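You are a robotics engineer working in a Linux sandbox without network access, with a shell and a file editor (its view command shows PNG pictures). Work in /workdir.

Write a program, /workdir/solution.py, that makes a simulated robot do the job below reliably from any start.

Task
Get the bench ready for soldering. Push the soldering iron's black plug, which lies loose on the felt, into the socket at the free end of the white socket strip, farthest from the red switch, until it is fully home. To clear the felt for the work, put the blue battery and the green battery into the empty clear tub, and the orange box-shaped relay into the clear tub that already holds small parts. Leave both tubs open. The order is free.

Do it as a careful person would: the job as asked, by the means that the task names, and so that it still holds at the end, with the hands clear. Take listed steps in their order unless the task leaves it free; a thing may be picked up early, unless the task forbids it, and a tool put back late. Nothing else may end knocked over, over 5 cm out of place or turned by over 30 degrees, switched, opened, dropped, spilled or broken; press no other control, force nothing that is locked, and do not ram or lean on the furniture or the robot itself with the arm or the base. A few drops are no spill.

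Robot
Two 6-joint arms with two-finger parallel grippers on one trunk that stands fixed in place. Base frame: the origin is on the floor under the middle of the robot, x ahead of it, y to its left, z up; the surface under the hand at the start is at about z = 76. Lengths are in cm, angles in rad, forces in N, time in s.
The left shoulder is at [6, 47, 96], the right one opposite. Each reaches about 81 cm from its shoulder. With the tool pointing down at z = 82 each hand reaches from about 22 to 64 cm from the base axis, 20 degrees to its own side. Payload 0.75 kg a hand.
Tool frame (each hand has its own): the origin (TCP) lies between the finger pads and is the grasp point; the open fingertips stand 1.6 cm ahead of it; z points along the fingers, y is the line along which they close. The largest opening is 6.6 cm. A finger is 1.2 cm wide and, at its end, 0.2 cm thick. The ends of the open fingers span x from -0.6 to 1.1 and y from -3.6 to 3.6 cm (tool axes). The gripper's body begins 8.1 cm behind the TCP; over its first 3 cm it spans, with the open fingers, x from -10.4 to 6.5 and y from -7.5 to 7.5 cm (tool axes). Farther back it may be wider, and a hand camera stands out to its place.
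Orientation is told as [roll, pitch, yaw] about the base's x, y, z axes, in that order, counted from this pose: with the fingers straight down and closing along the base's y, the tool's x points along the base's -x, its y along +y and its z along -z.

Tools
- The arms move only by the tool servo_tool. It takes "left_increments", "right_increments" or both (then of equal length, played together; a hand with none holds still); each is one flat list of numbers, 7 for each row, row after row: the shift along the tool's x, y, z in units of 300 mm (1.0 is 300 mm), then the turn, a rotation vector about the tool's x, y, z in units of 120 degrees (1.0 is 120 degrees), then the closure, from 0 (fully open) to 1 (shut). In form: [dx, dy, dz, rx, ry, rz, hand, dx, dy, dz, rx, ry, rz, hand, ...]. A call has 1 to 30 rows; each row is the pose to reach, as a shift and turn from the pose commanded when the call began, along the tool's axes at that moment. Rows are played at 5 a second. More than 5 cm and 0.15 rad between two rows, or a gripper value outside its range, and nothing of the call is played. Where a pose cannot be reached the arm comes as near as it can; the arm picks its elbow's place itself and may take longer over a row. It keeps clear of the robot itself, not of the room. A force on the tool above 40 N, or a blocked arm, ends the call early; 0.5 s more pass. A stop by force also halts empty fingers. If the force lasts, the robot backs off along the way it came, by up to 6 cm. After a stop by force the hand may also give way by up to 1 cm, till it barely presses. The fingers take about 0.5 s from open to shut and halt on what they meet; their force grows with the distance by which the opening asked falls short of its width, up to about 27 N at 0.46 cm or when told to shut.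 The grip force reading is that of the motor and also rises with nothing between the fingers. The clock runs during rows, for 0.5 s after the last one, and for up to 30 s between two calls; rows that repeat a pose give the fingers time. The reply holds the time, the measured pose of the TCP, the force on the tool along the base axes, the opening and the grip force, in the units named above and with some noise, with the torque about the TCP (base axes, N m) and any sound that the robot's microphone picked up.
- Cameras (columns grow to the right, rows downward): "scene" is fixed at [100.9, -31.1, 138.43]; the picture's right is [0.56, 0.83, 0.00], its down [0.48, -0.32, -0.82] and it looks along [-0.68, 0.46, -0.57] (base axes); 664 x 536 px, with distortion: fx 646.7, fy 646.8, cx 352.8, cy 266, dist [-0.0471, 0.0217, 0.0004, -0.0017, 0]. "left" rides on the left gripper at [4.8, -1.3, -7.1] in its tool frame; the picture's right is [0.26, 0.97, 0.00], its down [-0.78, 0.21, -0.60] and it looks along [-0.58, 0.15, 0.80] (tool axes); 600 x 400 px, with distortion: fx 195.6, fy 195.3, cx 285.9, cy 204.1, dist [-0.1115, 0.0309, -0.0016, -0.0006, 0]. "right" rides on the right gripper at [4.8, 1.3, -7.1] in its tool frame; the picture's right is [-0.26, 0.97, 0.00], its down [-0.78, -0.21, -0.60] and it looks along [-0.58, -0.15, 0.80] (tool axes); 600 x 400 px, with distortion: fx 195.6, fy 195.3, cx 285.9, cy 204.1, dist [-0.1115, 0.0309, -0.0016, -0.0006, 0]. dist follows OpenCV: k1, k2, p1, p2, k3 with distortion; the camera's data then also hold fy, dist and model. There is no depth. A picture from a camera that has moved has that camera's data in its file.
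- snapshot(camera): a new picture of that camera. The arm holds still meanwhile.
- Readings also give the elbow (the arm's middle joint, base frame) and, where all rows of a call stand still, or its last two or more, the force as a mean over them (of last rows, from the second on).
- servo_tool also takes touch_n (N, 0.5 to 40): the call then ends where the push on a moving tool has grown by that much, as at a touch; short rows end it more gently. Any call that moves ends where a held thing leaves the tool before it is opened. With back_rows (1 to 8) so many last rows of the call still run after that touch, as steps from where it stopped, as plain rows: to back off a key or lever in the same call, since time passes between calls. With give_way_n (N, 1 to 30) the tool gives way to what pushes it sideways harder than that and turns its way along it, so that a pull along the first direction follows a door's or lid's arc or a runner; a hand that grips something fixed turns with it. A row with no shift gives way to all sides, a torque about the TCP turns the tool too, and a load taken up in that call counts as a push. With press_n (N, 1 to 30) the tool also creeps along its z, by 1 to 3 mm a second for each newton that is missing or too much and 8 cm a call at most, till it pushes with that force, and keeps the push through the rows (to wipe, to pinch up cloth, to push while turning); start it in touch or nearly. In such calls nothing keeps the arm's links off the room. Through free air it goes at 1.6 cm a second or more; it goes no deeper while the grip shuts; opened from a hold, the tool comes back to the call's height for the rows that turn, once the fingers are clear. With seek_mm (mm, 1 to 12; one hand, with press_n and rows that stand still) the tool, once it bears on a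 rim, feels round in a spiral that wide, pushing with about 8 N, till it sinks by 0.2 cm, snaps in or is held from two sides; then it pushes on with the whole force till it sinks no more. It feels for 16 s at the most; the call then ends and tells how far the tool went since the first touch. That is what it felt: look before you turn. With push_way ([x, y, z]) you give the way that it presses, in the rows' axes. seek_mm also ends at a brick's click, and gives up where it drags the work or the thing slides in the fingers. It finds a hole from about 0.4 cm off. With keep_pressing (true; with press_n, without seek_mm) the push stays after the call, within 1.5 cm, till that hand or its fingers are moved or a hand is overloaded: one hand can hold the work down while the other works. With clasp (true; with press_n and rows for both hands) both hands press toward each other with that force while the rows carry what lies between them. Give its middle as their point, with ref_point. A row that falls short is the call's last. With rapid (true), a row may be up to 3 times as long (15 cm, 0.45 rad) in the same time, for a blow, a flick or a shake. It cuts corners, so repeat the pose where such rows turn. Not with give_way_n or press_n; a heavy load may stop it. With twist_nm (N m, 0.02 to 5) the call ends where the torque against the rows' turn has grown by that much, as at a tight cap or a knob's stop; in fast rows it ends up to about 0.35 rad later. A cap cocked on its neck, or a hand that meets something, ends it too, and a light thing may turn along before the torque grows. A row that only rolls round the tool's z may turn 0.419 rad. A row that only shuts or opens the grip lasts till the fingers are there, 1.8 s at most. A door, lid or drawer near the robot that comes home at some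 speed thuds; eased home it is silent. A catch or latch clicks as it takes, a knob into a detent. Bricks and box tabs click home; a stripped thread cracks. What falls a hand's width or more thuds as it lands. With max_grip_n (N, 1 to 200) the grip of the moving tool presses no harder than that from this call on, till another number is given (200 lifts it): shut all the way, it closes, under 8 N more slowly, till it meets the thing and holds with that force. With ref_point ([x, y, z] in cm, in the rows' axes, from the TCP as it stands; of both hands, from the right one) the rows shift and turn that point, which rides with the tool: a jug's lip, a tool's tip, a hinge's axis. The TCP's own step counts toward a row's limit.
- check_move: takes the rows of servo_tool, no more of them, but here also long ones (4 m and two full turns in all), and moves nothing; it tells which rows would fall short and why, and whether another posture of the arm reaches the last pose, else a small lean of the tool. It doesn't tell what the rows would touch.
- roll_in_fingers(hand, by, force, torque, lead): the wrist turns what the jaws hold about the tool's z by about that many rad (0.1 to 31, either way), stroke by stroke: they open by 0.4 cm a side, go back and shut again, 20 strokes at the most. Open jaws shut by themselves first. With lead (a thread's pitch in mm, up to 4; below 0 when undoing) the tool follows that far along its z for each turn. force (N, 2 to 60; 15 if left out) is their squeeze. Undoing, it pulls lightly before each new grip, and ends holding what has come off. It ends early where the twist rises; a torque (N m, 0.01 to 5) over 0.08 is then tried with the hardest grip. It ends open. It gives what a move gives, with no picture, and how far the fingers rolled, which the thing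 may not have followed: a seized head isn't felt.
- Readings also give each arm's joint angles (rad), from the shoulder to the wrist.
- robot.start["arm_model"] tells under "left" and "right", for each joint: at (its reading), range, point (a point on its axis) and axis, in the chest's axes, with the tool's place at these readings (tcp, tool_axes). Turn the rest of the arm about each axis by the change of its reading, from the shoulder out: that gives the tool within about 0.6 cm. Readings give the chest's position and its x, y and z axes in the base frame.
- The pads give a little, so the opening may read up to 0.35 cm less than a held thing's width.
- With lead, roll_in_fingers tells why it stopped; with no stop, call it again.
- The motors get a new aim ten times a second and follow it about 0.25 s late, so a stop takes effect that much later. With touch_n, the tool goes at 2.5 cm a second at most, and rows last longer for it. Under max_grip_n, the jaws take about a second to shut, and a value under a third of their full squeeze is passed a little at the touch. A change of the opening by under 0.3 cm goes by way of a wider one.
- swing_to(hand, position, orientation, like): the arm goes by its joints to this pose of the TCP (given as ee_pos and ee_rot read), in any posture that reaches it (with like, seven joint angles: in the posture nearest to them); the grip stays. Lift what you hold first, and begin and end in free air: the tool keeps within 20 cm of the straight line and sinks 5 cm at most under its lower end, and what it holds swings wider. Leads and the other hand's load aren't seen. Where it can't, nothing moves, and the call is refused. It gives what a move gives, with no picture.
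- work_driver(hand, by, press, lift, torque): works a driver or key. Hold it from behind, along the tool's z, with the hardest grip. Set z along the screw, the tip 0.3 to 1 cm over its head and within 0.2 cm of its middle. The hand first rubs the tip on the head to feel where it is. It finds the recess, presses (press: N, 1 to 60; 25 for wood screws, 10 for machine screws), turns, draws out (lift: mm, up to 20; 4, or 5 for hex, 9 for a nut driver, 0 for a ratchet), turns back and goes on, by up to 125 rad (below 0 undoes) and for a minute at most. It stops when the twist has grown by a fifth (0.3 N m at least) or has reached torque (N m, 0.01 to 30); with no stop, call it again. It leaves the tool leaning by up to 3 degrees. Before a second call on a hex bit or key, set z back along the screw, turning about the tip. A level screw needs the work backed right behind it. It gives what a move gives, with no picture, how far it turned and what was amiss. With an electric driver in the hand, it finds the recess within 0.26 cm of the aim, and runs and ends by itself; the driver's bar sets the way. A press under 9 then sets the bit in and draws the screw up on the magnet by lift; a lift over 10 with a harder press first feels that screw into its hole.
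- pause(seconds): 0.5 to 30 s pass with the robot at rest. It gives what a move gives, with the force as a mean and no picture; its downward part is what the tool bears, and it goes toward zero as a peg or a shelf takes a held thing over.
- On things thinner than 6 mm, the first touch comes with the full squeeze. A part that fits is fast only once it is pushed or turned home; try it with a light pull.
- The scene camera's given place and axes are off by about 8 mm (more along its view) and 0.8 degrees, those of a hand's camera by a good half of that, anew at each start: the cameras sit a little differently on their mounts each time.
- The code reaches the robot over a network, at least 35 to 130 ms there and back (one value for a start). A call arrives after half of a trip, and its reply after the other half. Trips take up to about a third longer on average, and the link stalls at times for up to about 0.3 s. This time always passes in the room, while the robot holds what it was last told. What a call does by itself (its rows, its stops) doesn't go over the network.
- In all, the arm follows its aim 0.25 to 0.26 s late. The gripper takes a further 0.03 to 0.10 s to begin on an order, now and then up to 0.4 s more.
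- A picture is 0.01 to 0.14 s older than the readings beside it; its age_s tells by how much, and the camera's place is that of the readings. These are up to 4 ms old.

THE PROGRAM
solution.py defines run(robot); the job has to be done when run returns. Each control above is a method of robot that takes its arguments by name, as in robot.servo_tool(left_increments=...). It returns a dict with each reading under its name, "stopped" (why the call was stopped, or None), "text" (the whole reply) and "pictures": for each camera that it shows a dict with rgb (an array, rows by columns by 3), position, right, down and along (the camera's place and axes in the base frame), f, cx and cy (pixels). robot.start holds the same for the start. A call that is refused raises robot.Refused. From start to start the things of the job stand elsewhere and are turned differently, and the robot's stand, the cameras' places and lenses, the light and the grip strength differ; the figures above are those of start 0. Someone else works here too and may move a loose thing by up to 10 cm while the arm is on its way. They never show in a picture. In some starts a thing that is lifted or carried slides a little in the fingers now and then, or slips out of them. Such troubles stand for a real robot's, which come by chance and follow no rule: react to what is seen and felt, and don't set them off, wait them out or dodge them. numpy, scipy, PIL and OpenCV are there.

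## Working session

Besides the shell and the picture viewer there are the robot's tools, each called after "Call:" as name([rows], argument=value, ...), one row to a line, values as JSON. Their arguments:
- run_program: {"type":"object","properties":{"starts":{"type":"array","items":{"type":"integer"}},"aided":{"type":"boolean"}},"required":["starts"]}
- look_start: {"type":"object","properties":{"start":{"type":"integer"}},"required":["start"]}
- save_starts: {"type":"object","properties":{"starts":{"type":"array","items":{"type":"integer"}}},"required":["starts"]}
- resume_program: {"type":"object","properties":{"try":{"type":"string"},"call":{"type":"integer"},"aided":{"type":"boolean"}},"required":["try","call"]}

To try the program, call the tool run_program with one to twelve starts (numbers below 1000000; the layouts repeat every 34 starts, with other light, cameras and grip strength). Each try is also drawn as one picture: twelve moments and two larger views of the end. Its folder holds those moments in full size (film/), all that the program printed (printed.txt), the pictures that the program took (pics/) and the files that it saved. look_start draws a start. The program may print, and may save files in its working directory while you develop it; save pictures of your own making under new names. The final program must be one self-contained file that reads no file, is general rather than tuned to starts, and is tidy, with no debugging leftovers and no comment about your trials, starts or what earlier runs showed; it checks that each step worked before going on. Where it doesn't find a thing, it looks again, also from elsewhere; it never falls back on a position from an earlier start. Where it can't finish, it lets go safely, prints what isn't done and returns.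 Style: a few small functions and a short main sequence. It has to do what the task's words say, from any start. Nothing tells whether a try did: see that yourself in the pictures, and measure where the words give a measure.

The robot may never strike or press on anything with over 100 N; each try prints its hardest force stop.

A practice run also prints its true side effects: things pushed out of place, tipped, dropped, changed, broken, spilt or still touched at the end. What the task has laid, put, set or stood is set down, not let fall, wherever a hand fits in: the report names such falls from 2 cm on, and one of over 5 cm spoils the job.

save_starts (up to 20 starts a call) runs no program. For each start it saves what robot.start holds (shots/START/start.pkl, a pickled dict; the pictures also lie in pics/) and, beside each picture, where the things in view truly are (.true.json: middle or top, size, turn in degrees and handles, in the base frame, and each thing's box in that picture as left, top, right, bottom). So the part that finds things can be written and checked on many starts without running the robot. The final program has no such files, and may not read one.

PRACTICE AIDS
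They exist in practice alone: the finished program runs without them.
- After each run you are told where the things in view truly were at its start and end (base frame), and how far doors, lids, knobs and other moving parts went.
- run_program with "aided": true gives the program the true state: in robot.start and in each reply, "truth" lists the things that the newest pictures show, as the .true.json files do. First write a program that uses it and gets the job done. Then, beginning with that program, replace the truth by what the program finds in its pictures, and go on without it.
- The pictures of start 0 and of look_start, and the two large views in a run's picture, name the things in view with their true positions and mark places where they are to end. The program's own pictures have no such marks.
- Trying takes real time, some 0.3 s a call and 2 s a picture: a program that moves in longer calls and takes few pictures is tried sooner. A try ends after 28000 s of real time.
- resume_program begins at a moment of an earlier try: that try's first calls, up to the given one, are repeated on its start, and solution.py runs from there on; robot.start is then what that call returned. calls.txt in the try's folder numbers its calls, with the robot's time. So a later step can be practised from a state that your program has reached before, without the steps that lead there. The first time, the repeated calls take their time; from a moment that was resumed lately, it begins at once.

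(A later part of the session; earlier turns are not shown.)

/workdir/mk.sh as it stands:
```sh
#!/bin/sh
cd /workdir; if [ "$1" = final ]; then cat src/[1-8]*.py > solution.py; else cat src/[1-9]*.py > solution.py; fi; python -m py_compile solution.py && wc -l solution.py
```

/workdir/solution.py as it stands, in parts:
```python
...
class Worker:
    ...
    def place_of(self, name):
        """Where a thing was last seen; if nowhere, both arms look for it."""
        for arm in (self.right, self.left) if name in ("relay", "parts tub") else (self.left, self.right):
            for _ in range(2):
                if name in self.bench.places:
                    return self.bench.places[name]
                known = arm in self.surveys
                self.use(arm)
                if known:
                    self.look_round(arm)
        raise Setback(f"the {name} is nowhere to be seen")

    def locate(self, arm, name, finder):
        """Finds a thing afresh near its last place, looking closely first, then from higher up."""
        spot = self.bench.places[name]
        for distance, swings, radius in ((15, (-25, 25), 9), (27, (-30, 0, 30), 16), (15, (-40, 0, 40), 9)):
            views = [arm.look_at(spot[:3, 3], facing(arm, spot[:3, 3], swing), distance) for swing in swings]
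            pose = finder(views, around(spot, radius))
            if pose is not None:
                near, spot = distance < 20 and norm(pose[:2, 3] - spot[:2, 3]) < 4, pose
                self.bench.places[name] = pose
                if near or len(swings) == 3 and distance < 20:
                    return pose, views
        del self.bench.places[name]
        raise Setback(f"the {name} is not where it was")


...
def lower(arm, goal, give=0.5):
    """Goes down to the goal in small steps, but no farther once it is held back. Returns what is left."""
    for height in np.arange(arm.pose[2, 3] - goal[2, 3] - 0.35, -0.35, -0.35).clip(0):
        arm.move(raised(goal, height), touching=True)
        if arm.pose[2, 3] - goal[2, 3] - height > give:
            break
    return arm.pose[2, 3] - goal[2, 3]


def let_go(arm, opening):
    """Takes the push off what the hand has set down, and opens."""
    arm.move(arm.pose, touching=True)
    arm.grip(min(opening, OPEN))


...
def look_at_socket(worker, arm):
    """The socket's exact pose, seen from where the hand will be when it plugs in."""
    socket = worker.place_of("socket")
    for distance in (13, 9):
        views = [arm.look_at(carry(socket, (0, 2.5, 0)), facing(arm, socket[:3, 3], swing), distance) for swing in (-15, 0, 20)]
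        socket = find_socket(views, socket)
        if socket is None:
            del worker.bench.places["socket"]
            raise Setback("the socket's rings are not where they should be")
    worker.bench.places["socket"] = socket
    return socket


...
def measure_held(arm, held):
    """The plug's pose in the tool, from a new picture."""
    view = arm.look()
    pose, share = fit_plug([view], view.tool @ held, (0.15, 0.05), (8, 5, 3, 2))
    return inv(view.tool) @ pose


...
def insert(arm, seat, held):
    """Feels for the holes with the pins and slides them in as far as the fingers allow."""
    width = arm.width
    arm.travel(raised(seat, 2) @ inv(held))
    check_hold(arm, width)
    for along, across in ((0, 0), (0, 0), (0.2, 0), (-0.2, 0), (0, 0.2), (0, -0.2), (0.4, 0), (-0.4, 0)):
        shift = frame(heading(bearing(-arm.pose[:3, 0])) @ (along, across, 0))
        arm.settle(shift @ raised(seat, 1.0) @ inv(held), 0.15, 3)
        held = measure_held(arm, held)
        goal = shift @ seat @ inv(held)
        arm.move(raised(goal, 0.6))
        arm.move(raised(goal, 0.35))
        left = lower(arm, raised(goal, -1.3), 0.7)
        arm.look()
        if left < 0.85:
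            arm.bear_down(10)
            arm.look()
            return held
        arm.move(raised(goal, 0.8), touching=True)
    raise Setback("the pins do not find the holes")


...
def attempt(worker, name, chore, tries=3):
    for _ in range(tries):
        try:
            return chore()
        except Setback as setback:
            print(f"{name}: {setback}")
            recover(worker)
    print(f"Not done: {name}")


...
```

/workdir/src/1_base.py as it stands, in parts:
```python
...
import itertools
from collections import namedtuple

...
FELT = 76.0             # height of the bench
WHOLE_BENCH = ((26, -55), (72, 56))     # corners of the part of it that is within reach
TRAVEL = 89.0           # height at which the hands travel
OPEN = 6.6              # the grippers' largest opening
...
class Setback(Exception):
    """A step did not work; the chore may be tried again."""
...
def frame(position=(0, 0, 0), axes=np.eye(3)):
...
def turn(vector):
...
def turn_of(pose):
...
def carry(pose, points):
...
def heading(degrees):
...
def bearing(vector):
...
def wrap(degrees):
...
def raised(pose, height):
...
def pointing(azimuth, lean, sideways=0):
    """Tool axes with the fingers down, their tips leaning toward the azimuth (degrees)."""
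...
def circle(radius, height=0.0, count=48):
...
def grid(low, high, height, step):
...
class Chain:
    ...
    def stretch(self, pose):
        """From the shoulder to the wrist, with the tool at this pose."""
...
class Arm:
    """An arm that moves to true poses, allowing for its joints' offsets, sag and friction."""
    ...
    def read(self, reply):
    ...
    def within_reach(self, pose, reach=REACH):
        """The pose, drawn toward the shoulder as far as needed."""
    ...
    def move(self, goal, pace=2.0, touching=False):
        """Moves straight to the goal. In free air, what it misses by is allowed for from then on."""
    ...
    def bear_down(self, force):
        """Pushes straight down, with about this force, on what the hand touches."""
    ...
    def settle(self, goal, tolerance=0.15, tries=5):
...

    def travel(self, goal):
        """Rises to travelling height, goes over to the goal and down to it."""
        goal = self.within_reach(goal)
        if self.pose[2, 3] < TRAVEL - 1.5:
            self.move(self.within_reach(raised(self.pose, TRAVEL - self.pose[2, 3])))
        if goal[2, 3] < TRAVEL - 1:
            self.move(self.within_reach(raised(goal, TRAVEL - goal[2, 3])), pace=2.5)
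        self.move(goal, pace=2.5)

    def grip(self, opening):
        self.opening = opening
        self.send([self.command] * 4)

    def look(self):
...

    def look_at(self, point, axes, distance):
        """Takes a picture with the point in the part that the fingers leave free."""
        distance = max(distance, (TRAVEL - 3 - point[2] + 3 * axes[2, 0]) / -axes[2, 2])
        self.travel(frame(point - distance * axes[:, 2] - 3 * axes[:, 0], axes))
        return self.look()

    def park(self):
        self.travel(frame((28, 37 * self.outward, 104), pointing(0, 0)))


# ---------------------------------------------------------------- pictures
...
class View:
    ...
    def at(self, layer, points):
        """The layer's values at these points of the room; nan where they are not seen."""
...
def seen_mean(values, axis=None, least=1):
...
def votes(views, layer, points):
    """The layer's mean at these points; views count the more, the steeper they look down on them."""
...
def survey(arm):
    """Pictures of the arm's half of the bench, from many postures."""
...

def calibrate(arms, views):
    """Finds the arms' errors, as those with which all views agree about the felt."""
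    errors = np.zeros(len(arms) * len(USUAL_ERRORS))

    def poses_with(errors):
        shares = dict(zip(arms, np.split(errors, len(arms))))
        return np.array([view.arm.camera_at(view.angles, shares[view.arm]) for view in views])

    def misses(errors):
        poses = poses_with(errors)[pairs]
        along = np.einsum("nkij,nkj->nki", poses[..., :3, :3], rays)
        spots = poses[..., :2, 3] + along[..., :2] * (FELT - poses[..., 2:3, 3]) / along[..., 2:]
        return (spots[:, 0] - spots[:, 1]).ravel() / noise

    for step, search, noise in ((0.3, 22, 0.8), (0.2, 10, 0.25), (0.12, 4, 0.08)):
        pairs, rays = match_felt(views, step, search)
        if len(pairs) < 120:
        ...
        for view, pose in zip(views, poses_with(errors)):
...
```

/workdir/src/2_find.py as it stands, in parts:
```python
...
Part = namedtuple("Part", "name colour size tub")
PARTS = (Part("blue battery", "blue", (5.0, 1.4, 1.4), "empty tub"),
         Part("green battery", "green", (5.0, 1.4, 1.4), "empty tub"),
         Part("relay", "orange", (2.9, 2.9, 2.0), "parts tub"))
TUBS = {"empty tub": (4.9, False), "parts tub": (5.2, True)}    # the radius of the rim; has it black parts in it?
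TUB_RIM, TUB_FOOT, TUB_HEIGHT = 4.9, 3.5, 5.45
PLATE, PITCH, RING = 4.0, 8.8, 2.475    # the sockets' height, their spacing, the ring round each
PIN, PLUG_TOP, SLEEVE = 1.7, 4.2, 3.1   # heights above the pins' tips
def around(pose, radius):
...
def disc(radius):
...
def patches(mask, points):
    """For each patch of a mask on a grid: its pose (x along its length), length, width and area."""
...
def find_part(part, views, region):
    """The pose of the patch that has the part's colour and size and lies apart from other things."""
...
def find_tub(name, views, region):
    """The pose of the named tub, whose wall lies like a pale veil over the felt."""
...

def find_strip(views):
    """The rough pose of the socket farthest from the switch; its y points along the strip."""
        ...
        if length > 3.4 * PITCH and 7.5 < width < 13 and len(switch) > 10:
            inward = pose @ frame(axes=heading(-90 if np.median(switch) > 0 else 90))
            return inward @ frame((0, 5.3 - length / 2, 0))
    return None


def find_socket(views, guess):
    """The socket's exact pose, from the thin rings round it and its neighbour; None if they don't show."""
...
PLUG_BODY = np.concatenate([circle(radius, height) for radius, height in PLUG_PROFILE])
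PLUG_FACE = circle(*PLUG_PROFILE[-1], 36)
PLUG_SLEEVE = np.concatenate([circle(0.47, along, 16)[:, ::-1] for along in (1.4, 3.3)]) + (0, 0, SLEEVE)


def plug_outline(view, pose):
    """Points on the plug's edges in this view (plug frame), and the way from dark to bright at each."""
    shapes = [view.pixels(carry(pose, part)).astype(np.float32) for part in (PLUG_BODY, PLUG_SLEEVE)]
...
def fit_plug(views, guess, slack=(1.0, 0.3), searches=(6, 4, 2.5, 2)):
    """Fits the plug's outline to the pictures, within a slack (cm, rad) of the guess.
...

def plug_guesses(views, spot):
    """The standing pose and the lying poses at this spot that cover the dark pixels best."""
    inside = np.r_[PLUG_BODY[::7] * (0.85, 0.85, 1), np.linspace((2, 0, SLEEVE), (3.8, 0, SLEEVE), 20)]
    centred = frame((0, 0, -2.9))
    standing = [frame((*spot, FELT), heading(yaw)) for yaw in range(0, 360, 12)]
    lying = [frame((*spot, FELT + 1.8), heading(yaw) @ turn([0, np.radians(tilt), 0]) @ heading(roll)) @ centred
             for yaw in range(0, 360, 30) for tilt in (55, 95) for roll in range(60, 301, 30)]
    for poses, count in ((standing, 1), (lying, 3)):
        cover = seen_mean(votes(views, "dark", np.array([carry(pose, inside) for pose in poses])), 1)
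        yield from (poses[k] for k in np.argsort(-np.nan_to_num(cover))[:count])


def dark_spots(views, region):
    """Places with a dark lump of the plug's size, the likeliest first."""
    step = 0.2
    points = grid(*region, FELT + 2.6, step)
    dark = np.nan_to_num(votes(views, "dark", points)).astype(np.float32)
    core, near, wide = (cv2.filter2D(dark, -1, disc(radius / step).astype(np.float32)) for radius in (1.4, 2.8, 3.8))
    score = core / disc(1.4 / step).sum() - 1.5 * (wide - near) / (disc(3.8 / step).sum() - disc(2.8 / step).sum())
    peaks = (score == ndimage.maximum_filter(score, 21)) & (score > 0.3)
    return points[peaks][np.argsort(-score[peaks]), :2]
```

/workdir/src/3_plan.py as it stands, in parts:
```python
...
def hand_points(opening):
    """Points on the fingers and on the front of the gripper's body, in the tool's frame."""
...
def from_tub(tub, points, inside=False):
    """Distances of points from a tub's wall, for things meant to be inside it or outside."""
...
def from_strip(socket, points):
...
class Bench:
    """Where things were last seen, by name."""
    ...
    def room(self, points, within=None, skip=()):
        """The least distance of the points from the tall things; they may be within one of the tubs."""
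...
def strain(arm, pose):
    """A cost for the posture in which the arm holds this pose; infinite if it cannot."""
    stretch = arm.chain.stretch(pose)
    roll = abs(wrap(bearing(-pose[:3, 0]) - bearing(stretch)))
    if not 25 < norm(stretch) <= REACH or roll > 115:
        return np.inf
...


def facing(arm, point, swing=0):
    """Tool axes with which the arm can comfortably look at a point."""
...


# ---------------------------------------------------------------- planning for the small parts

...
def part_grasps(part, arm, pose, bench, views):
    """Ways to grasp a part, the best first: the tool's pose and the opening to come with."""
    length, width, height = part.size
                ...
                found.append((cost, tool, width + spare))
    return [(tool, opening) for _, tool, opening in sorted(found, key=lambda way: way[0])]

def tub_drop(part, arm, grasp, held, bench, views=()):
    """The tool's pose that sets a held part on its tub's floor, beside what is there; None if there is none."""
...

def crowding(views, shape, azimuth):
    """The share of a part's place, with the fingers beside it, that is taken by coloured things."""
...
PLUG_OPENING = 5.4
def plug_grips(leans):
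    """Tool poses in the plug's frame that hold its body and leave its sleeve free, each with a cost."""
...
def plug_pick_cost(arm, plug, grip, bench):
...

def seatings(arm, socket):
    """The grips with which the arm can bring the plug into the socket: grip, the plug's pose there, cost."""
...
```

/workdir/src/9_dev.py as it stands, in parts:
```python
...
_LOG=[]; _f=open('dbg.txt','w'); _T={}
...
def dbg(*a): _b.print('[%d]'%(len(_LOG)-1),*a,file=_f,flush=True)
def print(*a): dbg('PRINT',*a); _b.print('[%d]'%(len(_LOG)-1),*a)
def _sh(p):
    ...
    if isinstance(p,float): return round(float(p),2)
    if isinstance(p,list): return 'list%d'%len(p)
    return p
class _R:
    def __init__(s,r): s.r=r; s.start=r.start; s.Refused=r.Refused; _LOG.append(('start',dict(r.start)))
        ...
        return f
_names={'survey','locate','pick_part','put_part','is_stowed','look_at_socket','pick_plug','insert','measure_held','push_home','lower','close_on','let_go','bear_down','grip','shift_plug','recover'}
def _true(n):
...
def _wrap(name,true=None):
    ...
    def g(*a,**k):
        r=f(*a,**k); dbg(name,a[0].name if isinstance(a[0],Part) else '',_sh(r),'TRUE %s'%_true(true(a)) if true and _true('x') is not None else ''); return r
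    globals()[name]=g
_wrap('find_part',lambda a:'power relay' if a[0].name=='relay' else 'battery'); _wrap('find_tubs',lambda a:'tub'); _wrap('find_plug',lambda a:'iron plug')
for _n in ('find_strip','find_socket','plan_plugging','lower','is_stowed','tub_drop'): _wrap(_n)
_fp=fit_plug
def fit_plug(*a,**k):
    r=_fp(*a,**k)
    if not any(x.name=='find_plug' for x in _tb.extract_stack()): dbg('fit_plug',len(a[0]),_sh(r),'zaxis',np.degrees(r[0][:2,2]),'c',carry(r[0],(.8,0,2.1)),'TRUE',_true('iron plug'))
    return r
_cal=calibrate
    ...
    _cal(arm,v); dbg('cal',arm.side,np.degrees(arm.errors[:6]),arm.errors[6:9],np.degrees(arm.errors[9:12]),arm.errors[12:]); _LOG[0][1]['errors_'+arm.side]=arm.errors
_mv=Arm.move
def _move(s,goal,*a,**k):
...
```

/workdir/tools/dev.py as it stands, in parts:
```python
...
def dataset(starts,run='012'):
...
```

```bash
cd /workdir && python - <<'E'
p='/workdir/src/1_base.py'; s=open(p).read()
a=s.index("    def travel(self"); b=s.index("    def grip(self")
s=s[:a]+'''    def rise(self, height):
        if self.pose[2, 3] < height - 0.8:
            self.move(self.within_reach(raised(self.pose, height - self.pose[2, 3])), pace=1.2)

    def travel(self, goal, height=TRAVEL):
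        """Rises to the height, goes over to the goal without winding up the wrist, and down to it."""
        self.rise(height)
        over = self.within_reach(raised(goal, max(0, height - goal[2, 3])))
        if abs(self.roll(over) - self.roll(self.pose)) > 150:
            middle = (over[:3, 3] + self.pose[:3, 3]) / 2
            self.move(self.within_reach(frame(middle, self.facing(middle))), pace=2.5)
        self.move(over, pace=2.5)
        if goal[2, 3] < height:
            self.move(self.within_reach(goal), pace=1.5)

    def roll(self, pose):
        """How far the hand is turned from facing away from the shoulder, in degrees."""
        return wrap(bearing(pose[:3, 1]) - 90 - bearing(self.chain.stretch(pose)))

    def facing(self, point, swing=0):
        """Tool axes with which the arm comfortably gets to a point."""
        out = point[:2] - self.chain.shoulder[:2]
        return pointing(bearing(out) + swing, np.clip((norm(out) - 52) * 1.6, 0, 30))

'''+s[b:]
a=s.index("    def look_at(self"); b=s.index("    def park(self")
s=s[:a]+'''    def look_at(self, point, axes, distance):
        """Takes a picture with the point in the part that the fingers leave free."""
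        distance = max(distance, (TRAVEL - point[2] + 3 * axes[2, 0]) / -axes[2, 2])
        self.travel(frame(point - distance * axes[:, 2] - 3 * axes[:, 0], axes))
        return self.look()

    def look_over(self, pose, distance, swings):
        return [self.look_at(pose[:3, 3], self.facing(pose[:3, 3], swing), distance) for swing in swings]

'''+s[b:]
s=s.replace("TRAVEL = 89.0           # height at which the hands travel","TRAVEL = 86.0           # least height at which the hands travel")
open(p,'w').write(s)

p='/workdir/src/2_find.py'; s=open(p).read()
s=s.replace('''            inward = pose @ frame(axes=heading(-90 if np.median(switch) > 0 else 90))
            return inward @ frame((0, 5.3 - length / 2, 0))''','''            socket = pose @ frame(axes=heading(-90 if np.median(switch) > 0 else 90)) @ frame((0, 5.3 - length / 2, 0))
            return frame((1.5, 0, 0)) @ socket      # the patch includes the strip's near wall''')
a=s.index("def plug_guesses")
s=s[:a]+'''def plug_guesses(views, spot):
    """The standing pose and the lying poses at this spot that cover the dark pixels best."""
    standing = [frame(spot, heading(yaw)) for yaw in range(0, 360, 12)]
    lying = [raised(frame(spot, heading(yaw) @ turn([0, np.radians(tilt), 0]) @ heading(roll)), 1.8) @ frame((0, 0, -2.9))
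             for yaw in range(0, 360, 30) for tilt in (55, 95) for roll in range(60, 301, 30)]
    for poses, count in ((standing, 1), (lying, 3)):
        cover = seen_mean(votes(views, "dark", np.array([carry(pose, PLUG_INSIDE) for pose in poses])), 1)
        yield from (poses[k] for k in np.argsort(-np.nan_to_num(cover))[:count])


def dark_spots(views, region, floor):
    """Places on this floor with a dark lump of the plug's size, the likeliest first."""
    step = 0.2
    points = grid(*region, floor + 2.6, step)
    dark = np.nan_to_num(votes(views, "dark", points)).astype(np.float32)
    core, near, wide = (cv2.filter2D(dark, -1, disc(radius / step).astype(np.float32)) for radius in (1.4, 2.8, 3.8))
    score = core / disc(1.4 / step).sum() - 1.5 * (wide - near) / (disc(3.8 / step).sum() - disc(2.8 / step).sum())
    peaks = (score == ndimage.maximum_filter(score, 21, mode="constant", cval=0)) & (score > 0.3)
    peaks[[0, -1]] = peaks[:, [0, -1]] = False
    return points[peaks][np.argsort(-score[peaks])] - (0, 0, 2.6)


def best_plug(views, guesses):
    """The plug's pose fitted from the best of the guesses, and how much it looks like the plug."""
    fits = [fit_plug(views, guess) for guess in guesses]
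    scores = [share * np.nan_to_num(seen_mean(votes(views, "dark", carry(pose, PLUG_INSIDE)))) - 0.1 * (pose[2, 2] < 0.9)
              for pose, share in fits]
    return fits[np.argmax(scores)][0], max(scores)


def find_plug(views, region, socket):
    """The pose of the loose plug, on the felt or on the strip's free end; None if nothing has its outline."""
    spots = [spot for spot in dark_spots(views, region, FELT) if from_strip(socket, spot) > 0][:4]
    spots += [spot for spot in dark_spots(views, region, FELT + PLATE)
              if from_strip(socket, spot - (0, 0, 3)) < 0 and norm(spot - socket[:3, 3]) < 1.5 * PITCH][:1]
    best, most = None, 0.4
    for spot in spots:
        nearest = sorted(views, key=lambda view: norm(view.pose[:3, 3] - spot)
                         + 99 * np.isnan(view.at("dark", [spot + (0, 0, 3)])[0]))[:4]
        pose, score = best_plug(nearest, plug_guesses(nearest, spot))
        if score > most:
            best, most = pose, score
    return best
'''
s=s.replace('''+ (0, 0, SLEEVE)


def plug_outline''','''+ (0, 0, SLEEVE)
PLUG_INSIDE = np.r_[PLUG_BODY[::7] * (0.85, 0.85, 1), np.linspace((2, 0, SLEEVE), (3.8, 0, SLEEVE), 20)]


def plug_outline''')
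s=s.replace('''PARTS = (Part("blue battery", "blue", (5.0, 1.4, 1.4), "empty tub"),
         Part("green battery", "green", (5.0, 1.4, 1.4), "empty tub"),
         Part("relay", "orange", (2.9, 2.9, 2.0), "parts tub"))''','''PARTS = {"relay": Part("relay", "orange", (2.9, 2.9, 2.0), "parts tub"),
         "blue battery": Part("blue battery", "blue", (5.0, 1.4, 1.4), "empty tub"),
         "green battery": Part("green battery", "green", (5.0, 1.4, 1.4), "empty tub")}''')
s=s.replace('''def find_strip(views):''','''def lies_in(part, tub, views):
    """Does a patch of the part's colour and of much of its size show within the tub?"""
    areas = [0]
    for height in np.arange(0.7, 4.5, 0.7):
        points = grid(*around(tub, TUB_RIM), FELT + height, 0.15)
        mask = (votes(views, part.colour, points) > 0.6) & (from_tub(tub, points) < -0.3)
        areas += [area for _, _, _, area in patches(cv2.morphologyEx(np.uint8(mask), cv2.MORPH_OPEN, disc(2)), points)]
    return max(areas) > 0.55 * part.size[0] * part.size[1]


def find_strip(views):''')
open(p,'w').write(s)

p='/workdir/src/3_plan.py'; s=open(p).read()
a=s.index("def facing("); b=s.index("# ---------------------------------------------------------------- planning for the small parts")
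s=s[:a]+s[b:]
s=s.replace("    roll = abs(wrap(bearing(-pose[:3, 0]) - bearing(stretch)))\n","    roll = abs(arm.roll(pose))\n")
s=s.replace('''    return [(tool, opening) for _, tool, opening in sorted(found, key=lambda way: way[0])]''','''    return sorted(found, key=lambda way: way[0])''')
s=s.replace('"""Ways to grasp a part, the best first: the tool\'s pose and the opening to come with."""','"""Ways to grasp a part, the best first: cost, the tool\'s pose and the opening to come with."""')
s=s.replace('''def crowding(views''','''def felt_drop(part, arm, other, grasp, held, bench, views):
    """The tool's pose that lays a held part on bare felt, as near to the other arm as may be."""
    spots = grid((33, -20), (50, 20), 0, 2.0).reshape(-1, 3)
    hand, pose = hand_points(part.size[1] + 1.8), grasp @ held
    for spot in sorted(spots, key=lambda spot: norm(spot[:2] - other.chain.shoulder[:2])):
        if seen_mean(votes(views, "felt", np.concatenate([circle(radius, FELT) for radius in (1, 2.5, 4)]) + spot)) > 0.97:
            for twist in (0, -30, 30, -60, 60):
                tool = frame((*spot[:2], FELT + part.size[2] / 2), heading(twist) @ pose[:3, :3]) @ inv(held)
                if strain(arm, tool) < 1 and bench.room(carry(tool, hand)) > 2:
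                    return tool
    return None


def plan_stowing(part, arms, pose, bench, views):
    """The arm, grasp and opening for a part, and whether that arm gets it into the tub; None if none can grasp it."""
    ways = sorted(((cost, arm, grasp, opening) for arm in arms
                   for cost, grasp, opening in part_grasps(part, arm, pose, bench, views)[:12:2]), key=lambda way: way[0])
    for _, arm, grasp, opening in ways:
        if tub_drop(part, arm, grasp, inv(grasp) @ pose, bench) is not None:
            return arm, grasp, opening, True
    return (*ways[0][1:], False) if ways else None


def crowding(views''')
a=s.index("def seatings")
s=s[:a]+'''def seatings(arm, bench):
    """The grips with which the arm can bring the plug into the socket: grip, the plug's pose there, cost."""
    ways = []
    for (grip, cost), half_turn in itertools.product(plug_grips(range(24, 51, 3)), (0, 180)):
        seat = bench.places["socket"] @ frame(axes=heading(half_turn))
        cost += max(strain(arm, seat @ grip), strain(arm, raised(seat, 3) @ grip))
        if np.isfinite(cost) and bench.room(carry(raised(seat, -1) @ grip, hand_points(OPEN)), skip=("plug", "socket")) > 0.6:
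            ways.append((grip, seat, cost + 0.5 * (half_turn > 0)))
    return ways


def plan_plugging(arm, plug, ways, bench):
    """The best of the ways for a plug at this pose, as cost, grip and seat; the cost is infinite if none works."""
    best = np.inf, None, None
    for grip, seat, cost in ways:
        twist = np.degrees(norm(turn_of(seat @ inv(plug))))
        cost += (twist / 70) ** 2
        if twist < 150 and cost < best[0]:
            cost += plug_pick_cost(arm, plug, grip, bench)
            if cost < best[0]:
                best = cost, grip, seat
    return best


def plan_shifting(arms, plug, ways, bench, views):
    """A small move that stands the plug where it is easier to plug in from: cost, arm, grip and the new pose."""
    middle, yaw = carry(plug, (0, 0, 2.8)), bearing(plug[:3, 0])
    stands = []
    for shift, twist in itertools.product(np.r_[[(0, 0, 0)], circle(4, count=8), circle(8, count=12)], (0, -25, 25, -50, 50)):
        stand, likely = (frame((*(middle + shift)[:2], FELT), heading(yaw + kept * twist)) for kept in (1, 0.6))
        ground = carry(stand, np.r_[circle(2.5), circle(1.0, count=8)])
        bare = np.mean((votes(views, "felt", ground) > 0.5) | (norm(ground[:, :2] - middle[:2], axis=1) < 4.5))
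        if bare > 0.85 and bench.room(carry(stand, np.r_[PLUG_BODY, PLUG_SLEEVE]), skip=("plug",)) > 1.5:
            stands.append((plan_plugging(arms[0], likely, ways, bench)[0] + norm(shift) / 8 + abs(twist) / 50, stand))
    picks = [(cost + plug_pick_cost(arm, plug, grip, bench), arm, grip)
             for arm in arms for grip, cost in plug_grips(range(0, 46, 9))]
    picks = sorted((pick for pick in picks if np.isfinite(pick[0])), key=lambda pick: pick[0])
    best = np.inf, None, None, None
    for later, stand in sorted(stands, key=lambda option: option[0])[:25]:
        for cost, arm, grip in picks:
            if later + cost < best[0]:
                cost += later + plug_pick_cost(arm, stand, grip, bench)
                if cost < best[0]:
                    best = cost, arm, grip, stand
    return best
'''
open(p,'w').write(s)
E
cat > src/4_act.py <<'E'


# ---------------------------------------------------------------- looking

class Worker:
    """The two arms and what is known of the bench."""

    def __init__(self, robot):
        self.arms = self.left, self.right = Arm(robot, "left"), Arm(robot, "right")
        self.bench, self.survey, self.busy, self.seatings = Bench(), None, None, None

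    def use(self, arm):
        """Gets the other arm out of this one's way."""
        if self.busy is not arm:
            self.other(arm).park()
            self.busy = arm
        return arm

    def other(self, arm):
        return self.right if arm is self.left else self.left

    def find(self, name, views, region):
        if name in PARTS:
            return find_part(PARTS[name], views, region)
        if name in TUBS:
            return find_tub(name, views, region)
        if name == "plug" and "socket" in self.bench.places:
            return find_plug(views, region, self.bench.places["socket"])
        return self.bench.places.get("socket", find_strip(views))

    def look_round(self):
        """Surveys the whole bench and notes where things are; the first time, it calibrates the arms."""
        views = [view for arm in self.arms for view in survey(self.use(arm))]
        if self.survey is None:
            calibrate(self.arms, views)
        self.survey = views
        for name in ("socket", "plug", *TUBS, *PARTS):
            pose = self.find(name, views, WHOLE_BENCH)
            if pose is not None:
                self.bench.places[name] = pose

    def place_of(self, name):
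        """Where a thing was last seen; if nowhere, both arms look for it."""
        if name not in self.bench.places:
            self.look_round()
        if name not in self.bench.places:
            raise Setback(f"the {name} is nowhere to be seen")
        return self.bench.places[name]

    def locate(self, name, arm=None):
        """Finds a thing afresh near its last place, looking closely first, then from higher up."""
        spot = self.place_of(name)
        arm = self.use(arm or min(self.arms, key=lambda arm: norm(arm.chain.shoulder - spot[:3, 3])))
        for distance, swings, radius in ((15, (-25, 25), 9), (27, (-30, 0, 30), 18), (15, (-40, 0, 40), 9)):
            views = arm.look_over(spot, distance, swings)
            pose = self.find(name, views, around(spot, radius))
            if pose is not None:
                self.bench.places[name] = pose
                if distance == 15 and norm(pose[:2, 3] - spot[:2, 3]) < 4:
                    return pose, views
                spot = pose
        del self.bench.places[name]
        raise Setback(f"the {name} is not where it was")


# ---------------------------------------------------------------- handling

def lower(arm, goal, give=0.5):
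    """Goes down to the goal in small steps, but no farther once it is held back. Returns what is left."""
    for height in np.arange(arm.pose[2, 3] - goal[2, 3] - 0.35, -0.35, -0.35).clip(0):
        arm.move(raised(goal, height), touching=True)
        if arm.pose[2, 3] - goal[2, 3] - height > give:
            break
    return arm.pose[2, 3] - goal[2, 3]


def shut_on(arm, width):
    arm.grip(0)
    if abs(arm.width - width + 0.1) > 0.5:
        found = arm.width
        arm.grip(min(OPEN, width + 1.5))
        raise Setback(f"the fingers shut to {found:.1f} cm, not to {width:.1f}")


def check_hold(arm, width):
    if arm.width < width - 0.8:
        raise Setback("it has slipped out of the fingers")


def let_go(arm, opening):
    """Takes the push off what the hand has set down, and opens."""
    arm.move(arm.pose, touching=True)
    arm.grip(min(opening, OPEN))


def set_down(arm, goal, feel=1.5):
    """Lowers what the hand holds until it rests, feeling for that over the last part of the way, and lets go."""
    width = arm.width
    arm.travel(raised(goal, TUB_HEIGHT + 1.5))
    arm.settle(raised(goal, TUB_HEIGHT + 1), 0.3, 2)
    check_hold(arm, width)
    arm.move(raised(goal, feel), pace=0.6)
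    lower(arm, goal)
    let_go(arm, width + 1.0)


@contextmanager
def putting_back(arm, grasp):
    """After a setback, what the hand still holds goes back to where it was taken."""
    try:
        yield
    except Setback:
        if arm.opening == 0 and arm.width > 0.6:
            set_down(arm, grasp)
        raise


# ---------------------------------------------------------------- the small parts

def pick_part(worker, arm, part, grasp, opening):
    pose = worker.bench.places[part.name]
    arm.grip(opening)
    latest = find_part(part, [arm.look_at(pose[:3, 3], grasp[:3, :3], 6)], around(pose, 5))
    if latest is None or norm(latest[:2, 3] - pose[:2, 3]) > 0.8:
        raise Setback("it has moved")
    arm.move(raised(grasp, 7))
    arm.settle(raised(grasp, 4), 0.25, 3)
    arm.move(raised(grasp, 2.3), pace=0.6)
    if lower(arm, grasp) > 0.5:
        raise Setback("the fingers met something on their way down")
    shut_on(arm, part.size[1])


def put_in_tub(worker, arm, part, grasp, held, views):
    """Carries the held part to its tub, makes sure that the tub is still there, and sets the part down in it."""
    for _ in range(3):
        tub, drop = worker.bench.places[part.tub], tub_drop(part, arm, grasp, held, worker.bench, views)
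        if drop is None:
            break
        latest = find_tub(part.tub, [arm.look_at(tub[:3, 3] + (0, 0, 4), drop[:3, :3], 8)], around(tub, 3))
        check_hold(arm, part.size[1])
        if latest is not None and norm(latest[:2, 3] - tub[:2, 3]) < 0.7:
            return set_down(arm, drop, feel=3.6)
        views = worker.locate(part.tub, arm)[1]
    raise Setback(f"the hand does not get into the {part.tub}")


def stow(worker, part):
    """Takes a part to its tub, or to where the other arm can. Returns True once it is seen lying there."""
    bench = worker.bench
    tub, tub_views = worker.locate(part.tub)
    if lies_in(part, tub, tub_views):
        return True
    pose, views = worker.locate(part.name)
    plan = plan_stowing(part, worker.arms, pose, bench, views)
    if plan is None:
        raise Setback("neither hand gets at it")
    arm, grasp, opening, direct = plan
    held = inv(grasp) @ pose
    halfway = None if direct else felt_drop(part, arm, worker.other(arm), grasp, held, bench, worker.survey)
    if not direct and halfway is None:
        raise Setback("there is no way to its tub")
    pick_part(worker, worker.use(arm), part, grasp, opening)
    with putting_back(arm, grasp):
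        if direct:
            put_in_tub(worker, arm, part, grasp, held, tub_views)
        else:
            set_down(arm, halfway)
            bench.places[part.name] = halfway @ held
    return False


# ---------------------------------------------------------------- the plug

def measure_socket(worker):
    """Finds the socket exactly, from postures like the one for plugging in, and the grips that serve there."""
    socket = worker.place_of("socket")
    for distance in (13, 9):
        views = worker.use(worker.left).look_over(socket @ frame((0, 2.5, 0)), distance, (-15, 0, 20))
        socket = find_socket(views, socket)
        if socket is None:
            del worker.bench.places["socket"]
            raise Setback("the socket's rings are not where they should be")
    worker.bench.places["socket"] = socket
    worker.seatings = seatings(worker.left, worker.bench)


def plug_in_socket(worker):
    """The plug's pose if its pins are in the socket, else None."""
    socket = worker.bench.places["socket"]
    views = worker.use(worker.left).look_over(socket, 9, (-30, 0, 30))
    plug, score = best_plug(views, [socket @ frame((0, 0, -depth), heading(half_turn))
                                    for depth in (0.6, PIN) for half_turn in (0, 180)])
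    x, y, z = carry(inv(socket), plug[:3, 3])
    return plug if score > 0.4 and np.hypot(x, y) < 0.4 and z < -0.25 else None


def pick_plug(arm, plug, grip, views):
    """Grasps the plug, looking at it again on the way. Returns its pose in the tool."""
    arm.travel(plug @ grip @ frame((0, 0, -7)))
    for back in (7, 3.5):
        arm.settle(plug @ grip @ frame((0, 0, -back)), 0.3, 2)
        views = views + [arm.look()]
        latest, share = fit_plug(views[-1:], plug, (0.3, 0.05))
        if share < 0.5 or norm(latest[:3, 3] - plug[:3, 3]) > 0.8:
            raise Setback("it has moved")
        plug = fit_plug(views, plug, searches=(3, 2))[0]
    arm.grip(PLUG_OPENING)
    arm.move(plug @ grip @ frame((0, 0, -1)), pace=0.7)
    arm.settle(plug @ grip, 0.15, 4)
    shut_on(arm, 3.35)
    held = inv(arm.pose) @ plug
    return measure_held(arm, frame((0, -carry(held, (0, 0, 2.3))[1], 0)) @ held)


def measure_held(arm, held):
    """The plug's pose in the tool, from a new picture."""
    check_hold(arm, 3.35)
    view = arm.look()
    pose, share = fit_plug([view], view.tool @ held, (0.15, 0.05), (8, 5, 3, 2))
    return inv(view.tool) @ pose


def insert(arm, seat, held):
    """Feels for the holes with the pins and slides them in as far as the fingers allow."""
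    arm.travel(raised(seat, 2) @ inv(held))
    for along, across in ((0, 0), (0, 0), (0.2, 0), (-0.2, 0), (0, 0.2), (0, -0.2), (0.4, 0), (-0.4, 0)):
        shift = frame(heading(bearing(-arm.pose[:3, 0])) @ (along, across, 0))
        arm.settle(shift @ raised(seat, 1.0) @ inv(held), 0.15, 3)
        held = measure_held(arm, held)
        goal = shift @ seat @ inv(held)
        arm.move(raised(goal, 0.6))
        arm.move(raised(goal, 0.35))
        if lower(arm, raised(goal, -1.3), 0.7) < 0.85:
            arm.bear_down(10)
            return
        arm.move(raised(goal, 0.8), touching=True)
    raise Setback("the pins do not find the holes")


def draw_back(arm):
    """Lets the plug go and draws the fingers away from it."""
    let_go(arm, PLUG_OPENING)
    arm.move(arm.pose @ frame((0, 0, -5.5)), pace=0.7)


def push_home(arm, socket):
    """Pushes on the middle of the plug's top with the shut fingertips."""
    axes = pointing(bearing(socket[:3, 3] - arm.chain.shoulder), 0)
    axes = next(axes @ turn([0, np.radians(lean), 0]) for lean in range(15, 60, 2)
                if strain(arm, frame(socket[:3, 3] + (0, 0, 4), axes @ turn([0, np.radians(lean), 0]))) < 0.4)
    tip = frame(carry(socket, (0, 0, PLUG_TOP - PIN)) - axes @ (0.7, 0, 1.6), axes)
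    arm.grip(0)
    arm.travel(raised(tip, 3))
    arm.settle(raised(tip, 2.2), 0.15, 3)
    lower(arm, tip)
    for force in (10, 18, 26, 32):
        arm.bear_down(force)
    arm.move(raised(tip, 3), touching=True)


def plug_in(worker):
    """Does the next thing that the plug needs. Returns True once it is seen to be fully home."""
    bench = worker.bench
    if worker.seatings is None:
        measure_socket(worker)
    elif (plug := plug_in_socket(worker)) is not None:
        bench.places["plug"] = plug
        if plug[2, 3] < bench.places["socket"][2, 3] - PIN + 0.15:
            return True
        push_home(worker.left, bench.places["socket"])
        return False
    plug, views = worker.locate("plug", worker.left)
    cost, grip, seat = plan_plugging(worker.left, plug, worker.seatings, bench)
    other_cost, arm, other_grip, stand = plan_shifting(worker.arms, plug, worker.seatings, bench, views + worker.survey) \
        if cost > 5 else (np.inf, None, None, None)
    if np.isinf(min(cost, other_cost)):
        raise Setback("neither hand gets at it")
    if cost <= other_cost + 1:
        held = pick_plug(worker.left, plug, grip, views)
        with putting_back(worker.left, worker.left.pose):
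            insert(worker.left, seat, held)
        draw_back(worker.left)
    else:
        held = pick_plug(worker.use(arm), plug, other_grip, views)
        with putting_back(arm, arm.pose):
            arm.move(raised(arm.pose, 1.0), pace=0.5)
            arm.move(raised(stand, 1.0) @ inv(held), pace=0.7)
            lower(arm, raised(stand, -0.2) @ inv(measure_held(arm, held)))
        bench.places["plug"] = stand
        draw_back(arm)
    return False


# ---------------------------------------------------------------- the job

def clear_hand(worker):
    """Lifts the working hand away from the bench and opens it."""
    arm = worker.busy
    if arm.opening == 0 and arm.width > 0.6:
        let_go(arm, arm.width + 1.2)
    arm.rise(TRAVEL)
    arm.grip(OPEN)


def see_to(worker, name, steps):
    """Takes steps toward one item of the job until it is seen to be done."""
    for _ in range(steps):
        try:
            if plug_in(worker) if name == "plug" else stow(worker, PARTS[name]):
                return True
        except Setback as setback:
            print(f"{name}: {setback}")
        clear_hand(worker)
    return False


def run(robot):
    worker = Worker(robot)
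    worker.left.park()
    left_to_do = [*PARTS, "plug"]
    for steps in (4, 8):
        left_to_do = [name for name in left_to_do if not see_to(worker, name, steps)]
    worker.busy.park()
    print("Not done: " + ", ".join(left_to_do) if left_to_do else "The bench is ready.")
E
sed -i 's/^from collections import namedtuple/from collections import namedtuple\nfrom contextlib import contextmanager/' src/1_base.py
python - <<'E'
p='/workdir/src/9_dev.py'; s=open(p).read()
s=s.replace("_names={'survey','locate','pick_part','put_part','is_stowed','look_at_socket','pick_plug','insert','measure_held','push_home','lower','close_on','let_go','bear_down','grip','shift_plug','recover'}",
"_names={'survey','locate','pick_part','put_in_tub','set_down','measure_socket','plug_in_socket','pick_plug','insert','measure_held','push_home','lower','let_go','bear_down','grip','draw_back','clear_hand','putting_back'}")
s=s.replace("_wrap('find_tubs',lambda a:'tub')","_wrap('find_tub',lambda a:'spare tub' if a[0]=='empty tub' else 'parts tub')")
s=s.replace("'plan_plugging','lower','is_stowed','tub_drop'","'lower','lies_in','tub_drop','felt_drop','plan_stowing','plan_shifting','plug_in_socket'")
s=s.replace("    if isinstance(p,list): return 'list%d'%len(p)\n","    if isinstance(p,list): return 'list%d'%len(p)\n    if isinstance(p,Arm): return p.side\n")
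s=s.replace("dbg(name,a[0].name if isinstance(a[0],Part) else ''","dbg(name,a[0].name if isinstance(a[0],Part) else a[0] if isinstance(a[0],str) else ''")
s=s.replace("x.name=='find_plug'","x.name=='best_plug'")
a=s.index("def calibrate"); b=s.index("_mv=Arm.move")
s=s[:a]+'''def calibrate(arms,v):
    _cal(arms,v)
    for arm in arms: dbg('cal',arm.side,np.degrees(arm.errors[:6]),arm.errors[6:9],np.degrees(arm.errors[9:12]),arm.errors[12:]); _LOG[0][1]['errors_'+arm.side]=arm.errors
_pp=plan_plugging
def plan_plugging(*a):
    r=_pp(*a)
    if not any(x.name=='plan_shifting' for x in _tb.extract_stack()): dbg('plan_plugging',_sh(r))
    return r
_bp=best_plug
def best_plug(*a):
    r=_bp(*a); dbg('  best_plug',_sh(r),'zaxis',np.degrees(r[0][:2,2]),'TRUE',_true('iron plug')); return r
'''+s[b:]
open(p,'w').write(s)
E
./mk.sh && cat > /tmp/a.py <<'E'
exec(open('/workdir/tools/dev.py').read())
for D in dataset(map(int,sys.argv[1:])):
    V=D['left','survey']+D['right','survey']; w=Worker.__new__(Worker); w.bench=Bench(); w.arms=w.left,w.right=D['left'],D['right']
    for name in ("socket", "plug", *TUBS, *PARTS):
        pose = w.find(name, V, WHOLE_BENCH)
        if pose is not None: w.bench.places[name]=pose
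        else: print('MISSING',name)
    out=[]; t0=time.time()
    for n,part in PARTS.items():
        r=plan_stowing(part,w.arms,w.bench.places[n],w.bench,V); out.append(None if r is None else (r[0].side[0],r[3]))
    t1=time.time(); ways=seatings(w.left,w.bench); plug=w.bench.places['plug']; c=plan_plugging(w.left,plug,ways,w.bench)[0]; t2=time.time()
    print(D['s'],out,round(t1-t0),'plug',plug[:2,3],round(bearing(plug[:3,0])),len(ways),round(c,1),round(t2-t1),end=' ')
    if c>3:
        r=plan_shifting(w.arms,plug,ways,w.bench,V); print('shift',round(r[0],1),r[1] and (r[1].side,r[3][:2,3]-plug[:2,3],round(wrap(bearing(r[3][:3,0])-bearing(plug[:3,0])))),round(time.time()-t2),end='')
    print()
E
(python /tmp/a.py 68 69 70 71 72 73 > /tmp/o1 2>&1 & python /tmp/a.py 74 75 76 77 78 79 > /tmp/o2 2>&1; wait; cat /tmp/o1 /tmp/o2)
```

```text
1295 solution.py
68 [('r', True), ('l', True), ('l', True)] 1 plug [49.01  1.06] -177 88 2.1 1 
69 [('r', True), ('l', True), ('l', True)] 1 plug [60.01  9.96] 35 106 6.8 1 shift inf None 1
70 [('r', True), ('l', True), ('l', True)] 1 plug [51.29  1.63] -55 52 1.3 1 
71 [('r', True), ('l', True), ('l', True)] 1 plug [44.68 -2.28] -13 108 0.1 0 
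72 [('r', True), ('l', True), ('l', True)] 2 plug [56.76 11.04] -73 104 inf 1 shift 4.3 ('left', array([-2.8 , -2.82]), 0) 2
73 [('r', True), ('l', True), ('l', True)] 1 plug [57.1   6.52] 34 104 1.6 0 
74 [('r', True), ('l', True), ('l', True)] 2 plug [47.63  5.35] 118 57 2.0 1 
75 [('r', True), ('l', True), None] 1 plug [46.22 -1.13] 168 94 0.8 1 
76 [('r', True), ('l', True), ('l', True)] 1 plug [53.13 -3.79] 51 57 inf 1 shift 3.2 ('right', array([-6.88,  3.92]), -50) 1
77 [('r', True), ('l', True), ('l', True)] 1 plug [57.58 10.33] -19 104 1.8 0 
78 [('r', True), ('r', True), ('l', True)] 1 plug [47.84 -1.01] -144 71 inf 0 shift 2.8 ('right', array([-3.97,  0.02]), -25) 2
79 [('r', True), ('l', True), ('l', True)] 1 plug [51.03 -1.99] 77 57 inf 0 shift 4.3 ('right', array([-6.89,  3.89]), -50) 1
```

Call:
run_program(starts=[71,73], aided=true)

```text
start 71: the program crashed; ended at 326 s after 232 calls; force stops 0; side effects: none; picture: runs/013_start71/film.png
truly, at the start (base frame, cm): soldering iron plug middle [45.9, -2.4, 78.1], turned 77.0 degrees; socket middle [65.0, 19.0, 79.6], turned 90.0 degrees; penlight battery middle [34.1, 1.0, 76.7], turned -17.0 degrees; lidded spare tub middle [33.8, 13.7, 78.7], turned -158.0 degrees; penlight battery middle [52.4, 22.8, 76.7], turned 142.0 degrees; orange power relay middle [41.2, -34.2, 77.0], turned 103.0 degrees; clear parts tub middle [49.0, -11.0, 78.8], turned 90.0 degrees; black capacitor middle [47.3, -13.3, 77.0], turned -145.0 degrees; blue relay middle [49.1, -11.1, 78.3], turned -128.0 degrees; small yellow transformer middle [46.4, -10.1, 77.0], turned 55.0 degrees; black transistor middle [49.0, -13.8, 76.6], turned 140.0 degrees; dark purple capacitor middle [48.1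, -10.8, 77.0], turned 140.0 degrees; pale yellow disc capacitor middle [48.5, -8.9, 77.6], turned 109.0 degrees; dark green capacitor middle [47.1, -8.5, 77.0], turned 90.0 degrees; grey box fuse middle [50.2, -14.0, 76.6], turned 70.0 degrees; long black capacitor middle [49.9, -11.5, 77.0], turned 142.0 degrees
truly, at the end (base frame, cm): soldering iron plug middle [65.9, 19.0, 81.1], turned 90.0 degrees; socket middle [65.0, 19.0, 79.6], turned 90.0 degrees; penlight battery middle [33.7, 13.9, 77.1], turned -59.0 degrees; lidded spare tub middle [33.7, 13.7, 78.7], turned -158.0 degrees; penlight battery middle [33.6, 13.7, 78.4], turned -159.0 degrees; orange power relay middle [49.4, -10.2, 80.1], turned 149.0 degrees; clear parts tub middle [49.0, -11.0, 78.8], turned 90.0 degrees; fume fan plug middle [64.2, 36.6, 80.4], turned -90.0 degrees; insulating tape middle [71.7, 4.4, 76.9], turned 94.0 degrees; black test probe middle [81.5, 30.5, 76.5], turned 0.0 degrees; bench mains switch middle [65.0, 45.1, 79.7], turned to -12.0 degrees (shut -12.0, open 12.0); cross screwdriver middle [35.0, -45.0, 77.5], turned 90.0 degrees; multimeter dial middle [84.0, 38.0, 79.5], turned to 0.0 degrees (shut 0.0, open 180.0); orange multimeter middle [83.5, 38.0, 78.1], turned 90.0 degrees; fume fan cord middle [52.8, 47.1, 77.0]; red film capacitor middle [50.1, -8.1, 76.7], turned 160.0 degrees
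truly, parts that move: fume fan vanes turns from 0 (shut) to 180 (open) degrees: -0 at the start, -0 to -0 on the way, -0 at the end; fume fan speed dial turns from 0 (shut) to 120 (open) degrees: 0 at the start, 0 to 0 on the way, 0 at the end; bottom right parts cabinet drawer slides from 0 (shut) to 125 (open) mm: 0 at the start, 0 to 0 on the way, 0 at the end; bench mains switch turns from -12 (shut) to 12 (open) degrees: -12 at the start, -12 to -12 on the way, -12 at the end; multimeter dial turns from 0 (shut) to 180 (open) degrees: 0 at the start, 0 to 0 on the way, 0 at the end; tweezers leg turns from 0 (shut) to 5 (open) degrees: -0 at the start, -0 to -0 on the way, -0 at the end
Traceback (most recent call last):
  File "solution.py", line 1294, in run
    try: _run(_R(robot))
         ~~~~^^^^^^^^^^^
  File "solution.py", line 1228, in run
    left_to_do = [name for name in left_to_do if not see_to(worker, name, steps)]
                                                     ~~~~~~^^^^^^^^^^^^^^^^^^^^^
  File "solution.py", line 1215, in see_to
    if plug_in(worker) if name == "plug" else stow(worker, PARTS[name]):
       ~~~~~~~^^^^^^^^
  File "solution.py", line 1176, in plug_in
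    push_home(worker.left, bench.places["socket"])
    ~~~~~~~~~^^^^^^^^^^^^^^^^^^^^^^^^^^^^^^^^^^^^^
  File "solution.py", line 1155, in push_home
    axes = next(axes @ turn([0, np.radians(lean), 0]) for lean in range(15, 60, 2)
StopIteration

start 73: the program crashed; ended at 481 s after 397 calls; force stops 0; side effects: none; picture: runs/013_start73/film.png
truly, at the start (base frame, cm): soldering iron plug middle [57.8, 7.0, 78.1], turned 124.0 degrees; socket middle [65.0, 19.0, 79.6], turned 90.0 degrees; penlight battery middle [47.1, 2.6, 76.7], turned -167.0 degrees; lidded spare tub middle [38.9, 21.2, 78.7], turned -12.0 degrees; penlight battery middle [51.2, 14.1, 76.7], turned 83.0 degrees; orange power relay middle [33.6, -23.3, 77.0], turned 54.0 degrees; clear parts tub middle [49.0, -11.0, 78.8], turned 90.0 degrees; small yellow transformer middle [46.4, -10.2, 77.0], turned 55.0 degrees; blue relay middle [49.1, -11.1, 78.3], turned -128.0 degrees; dark green capacitor middle [47.1, -8.5, 77.0], turned 90.0 degrees; black capacitor middle [47.3, -13.3, 77.0], turned -145.0 degrees; pale yellow disc capacitor middle [48.5, -8.9, 77.6], turned 109.0 degrees; dark purple capacitor middle [48.1, -10.8, 77.0], turned 140.0 degrees; fume fan vanes middle [44.0, 60.3, 102.5], turned to -0.0 degrees (shut 0.0, open 180.0); black transistor middle [49.0, -13.8, 76.6], turned 140.0 degrees; long black capacitor middle [49.9, -11.5, 77.0], turned 142.0 degrees
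truly, at the end (base frame, cm): soldering iron plug middle [65.8, 19.0, 81.0], turned 90.0 degrees; socket middle [65.0, 19.0, 79.6], turned 90.0 degrees; penlight battery middle [39.5, 20.8, 77.1], turned 140.0 degrees; lidded spare tub middle [39.0, 21.2, 78.7], turned -12.0 degrees; penlight battery middle [39.0, 21.0, 78.4], turned -140.0 degrees; orange power relay middle [49.7, -10.8, 80.1], turned 60.0 degrees; clear parts tub middle [49.1, -10.9, 78.8], turned 90.0 degrees; fume fan plug middle [64.2, 36.6, 80.4], turned -90.0 degrees; insulating tape middle [72.0, 5.0, 76.9], turned 90.0 degrees; black test probe middle [81.5, 30.5, 76.5], turned 0.0 degrees; bench mains switch middle [65.0, 45.1, 79.7], turned to -12.0 degrees (shut -12.0, open 12.0); cross screwdriver middle [35.0, -45.0, 77.5], turned 90.0 degrees; multimeter dial middle [84.0, 38.0, 79.5], turned to 0.0 degrees (shut 0.0, open 180.0); orange multimeter middle [83.5, 38.0, 78.1], turned 90.0 degrees; fume fan cord middle [52.9, 47.1, 77.0]; solder wire reel middle [64.8, -8.7, 77.4], turned 70.0 degrees
truly, parts that move: fume fan vanes turns from 0 (shut) to 180 (open) degrees: -0 at the start, -0 to -0 on the way, -0 at the end; fume fan speed dial turns from 0 (shut) to 120 (open) degrees: 0 at the start, 0 to 0 on the way, 0 at the end; tweezers leg turns from 0 (shut) to 5 (open) degrees: -0 at the start, -0 to -0 on the way, -0 at the end; bench mains switch turns from -12 (shut) to 12 (open) degrees: -12 at the start, -12 to -12 on the way, -12 at the end; multimeter dial turns from 0 (shut) to 180 (open) degrees: 0 at the start, 0 to 0 on the way, 0 at the end
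[311] plug: the pins do not find the holes
Traceback (most recent call last):
  File "solution.py", line 1294, in run
    try: _run(_R(robot))
         ~~~~^^^^^^^^^^^
  File "solution.py", line 1228, in run
    left_to_do = [name for name in left_to_do if not see_to(worker, name, steps)]
                                                     ~~~~~~^^^^^^^^^^^^^^^^^^^^^
  File "solution.py", line 1215, in see_to
    if plug_in(worker) if name == "plug" else stow(worker, PARTS[name]):
       ~~~~~~~^^^^^^^^
  File "solution.py", line 1176, in plug_in
    push_home(worker.left, bench.places["socket"])
    ~~~~~~~~~^^^^^^^^^^^^^^^^^^^^^^^^^^^^^^^^^^^^^
  File "solution.py", line 1155, in push_home
    axes = next(axes @ turn([0, np.radians(lean), 0]) for lean in range(15, 60, 2)
StopIteration
```

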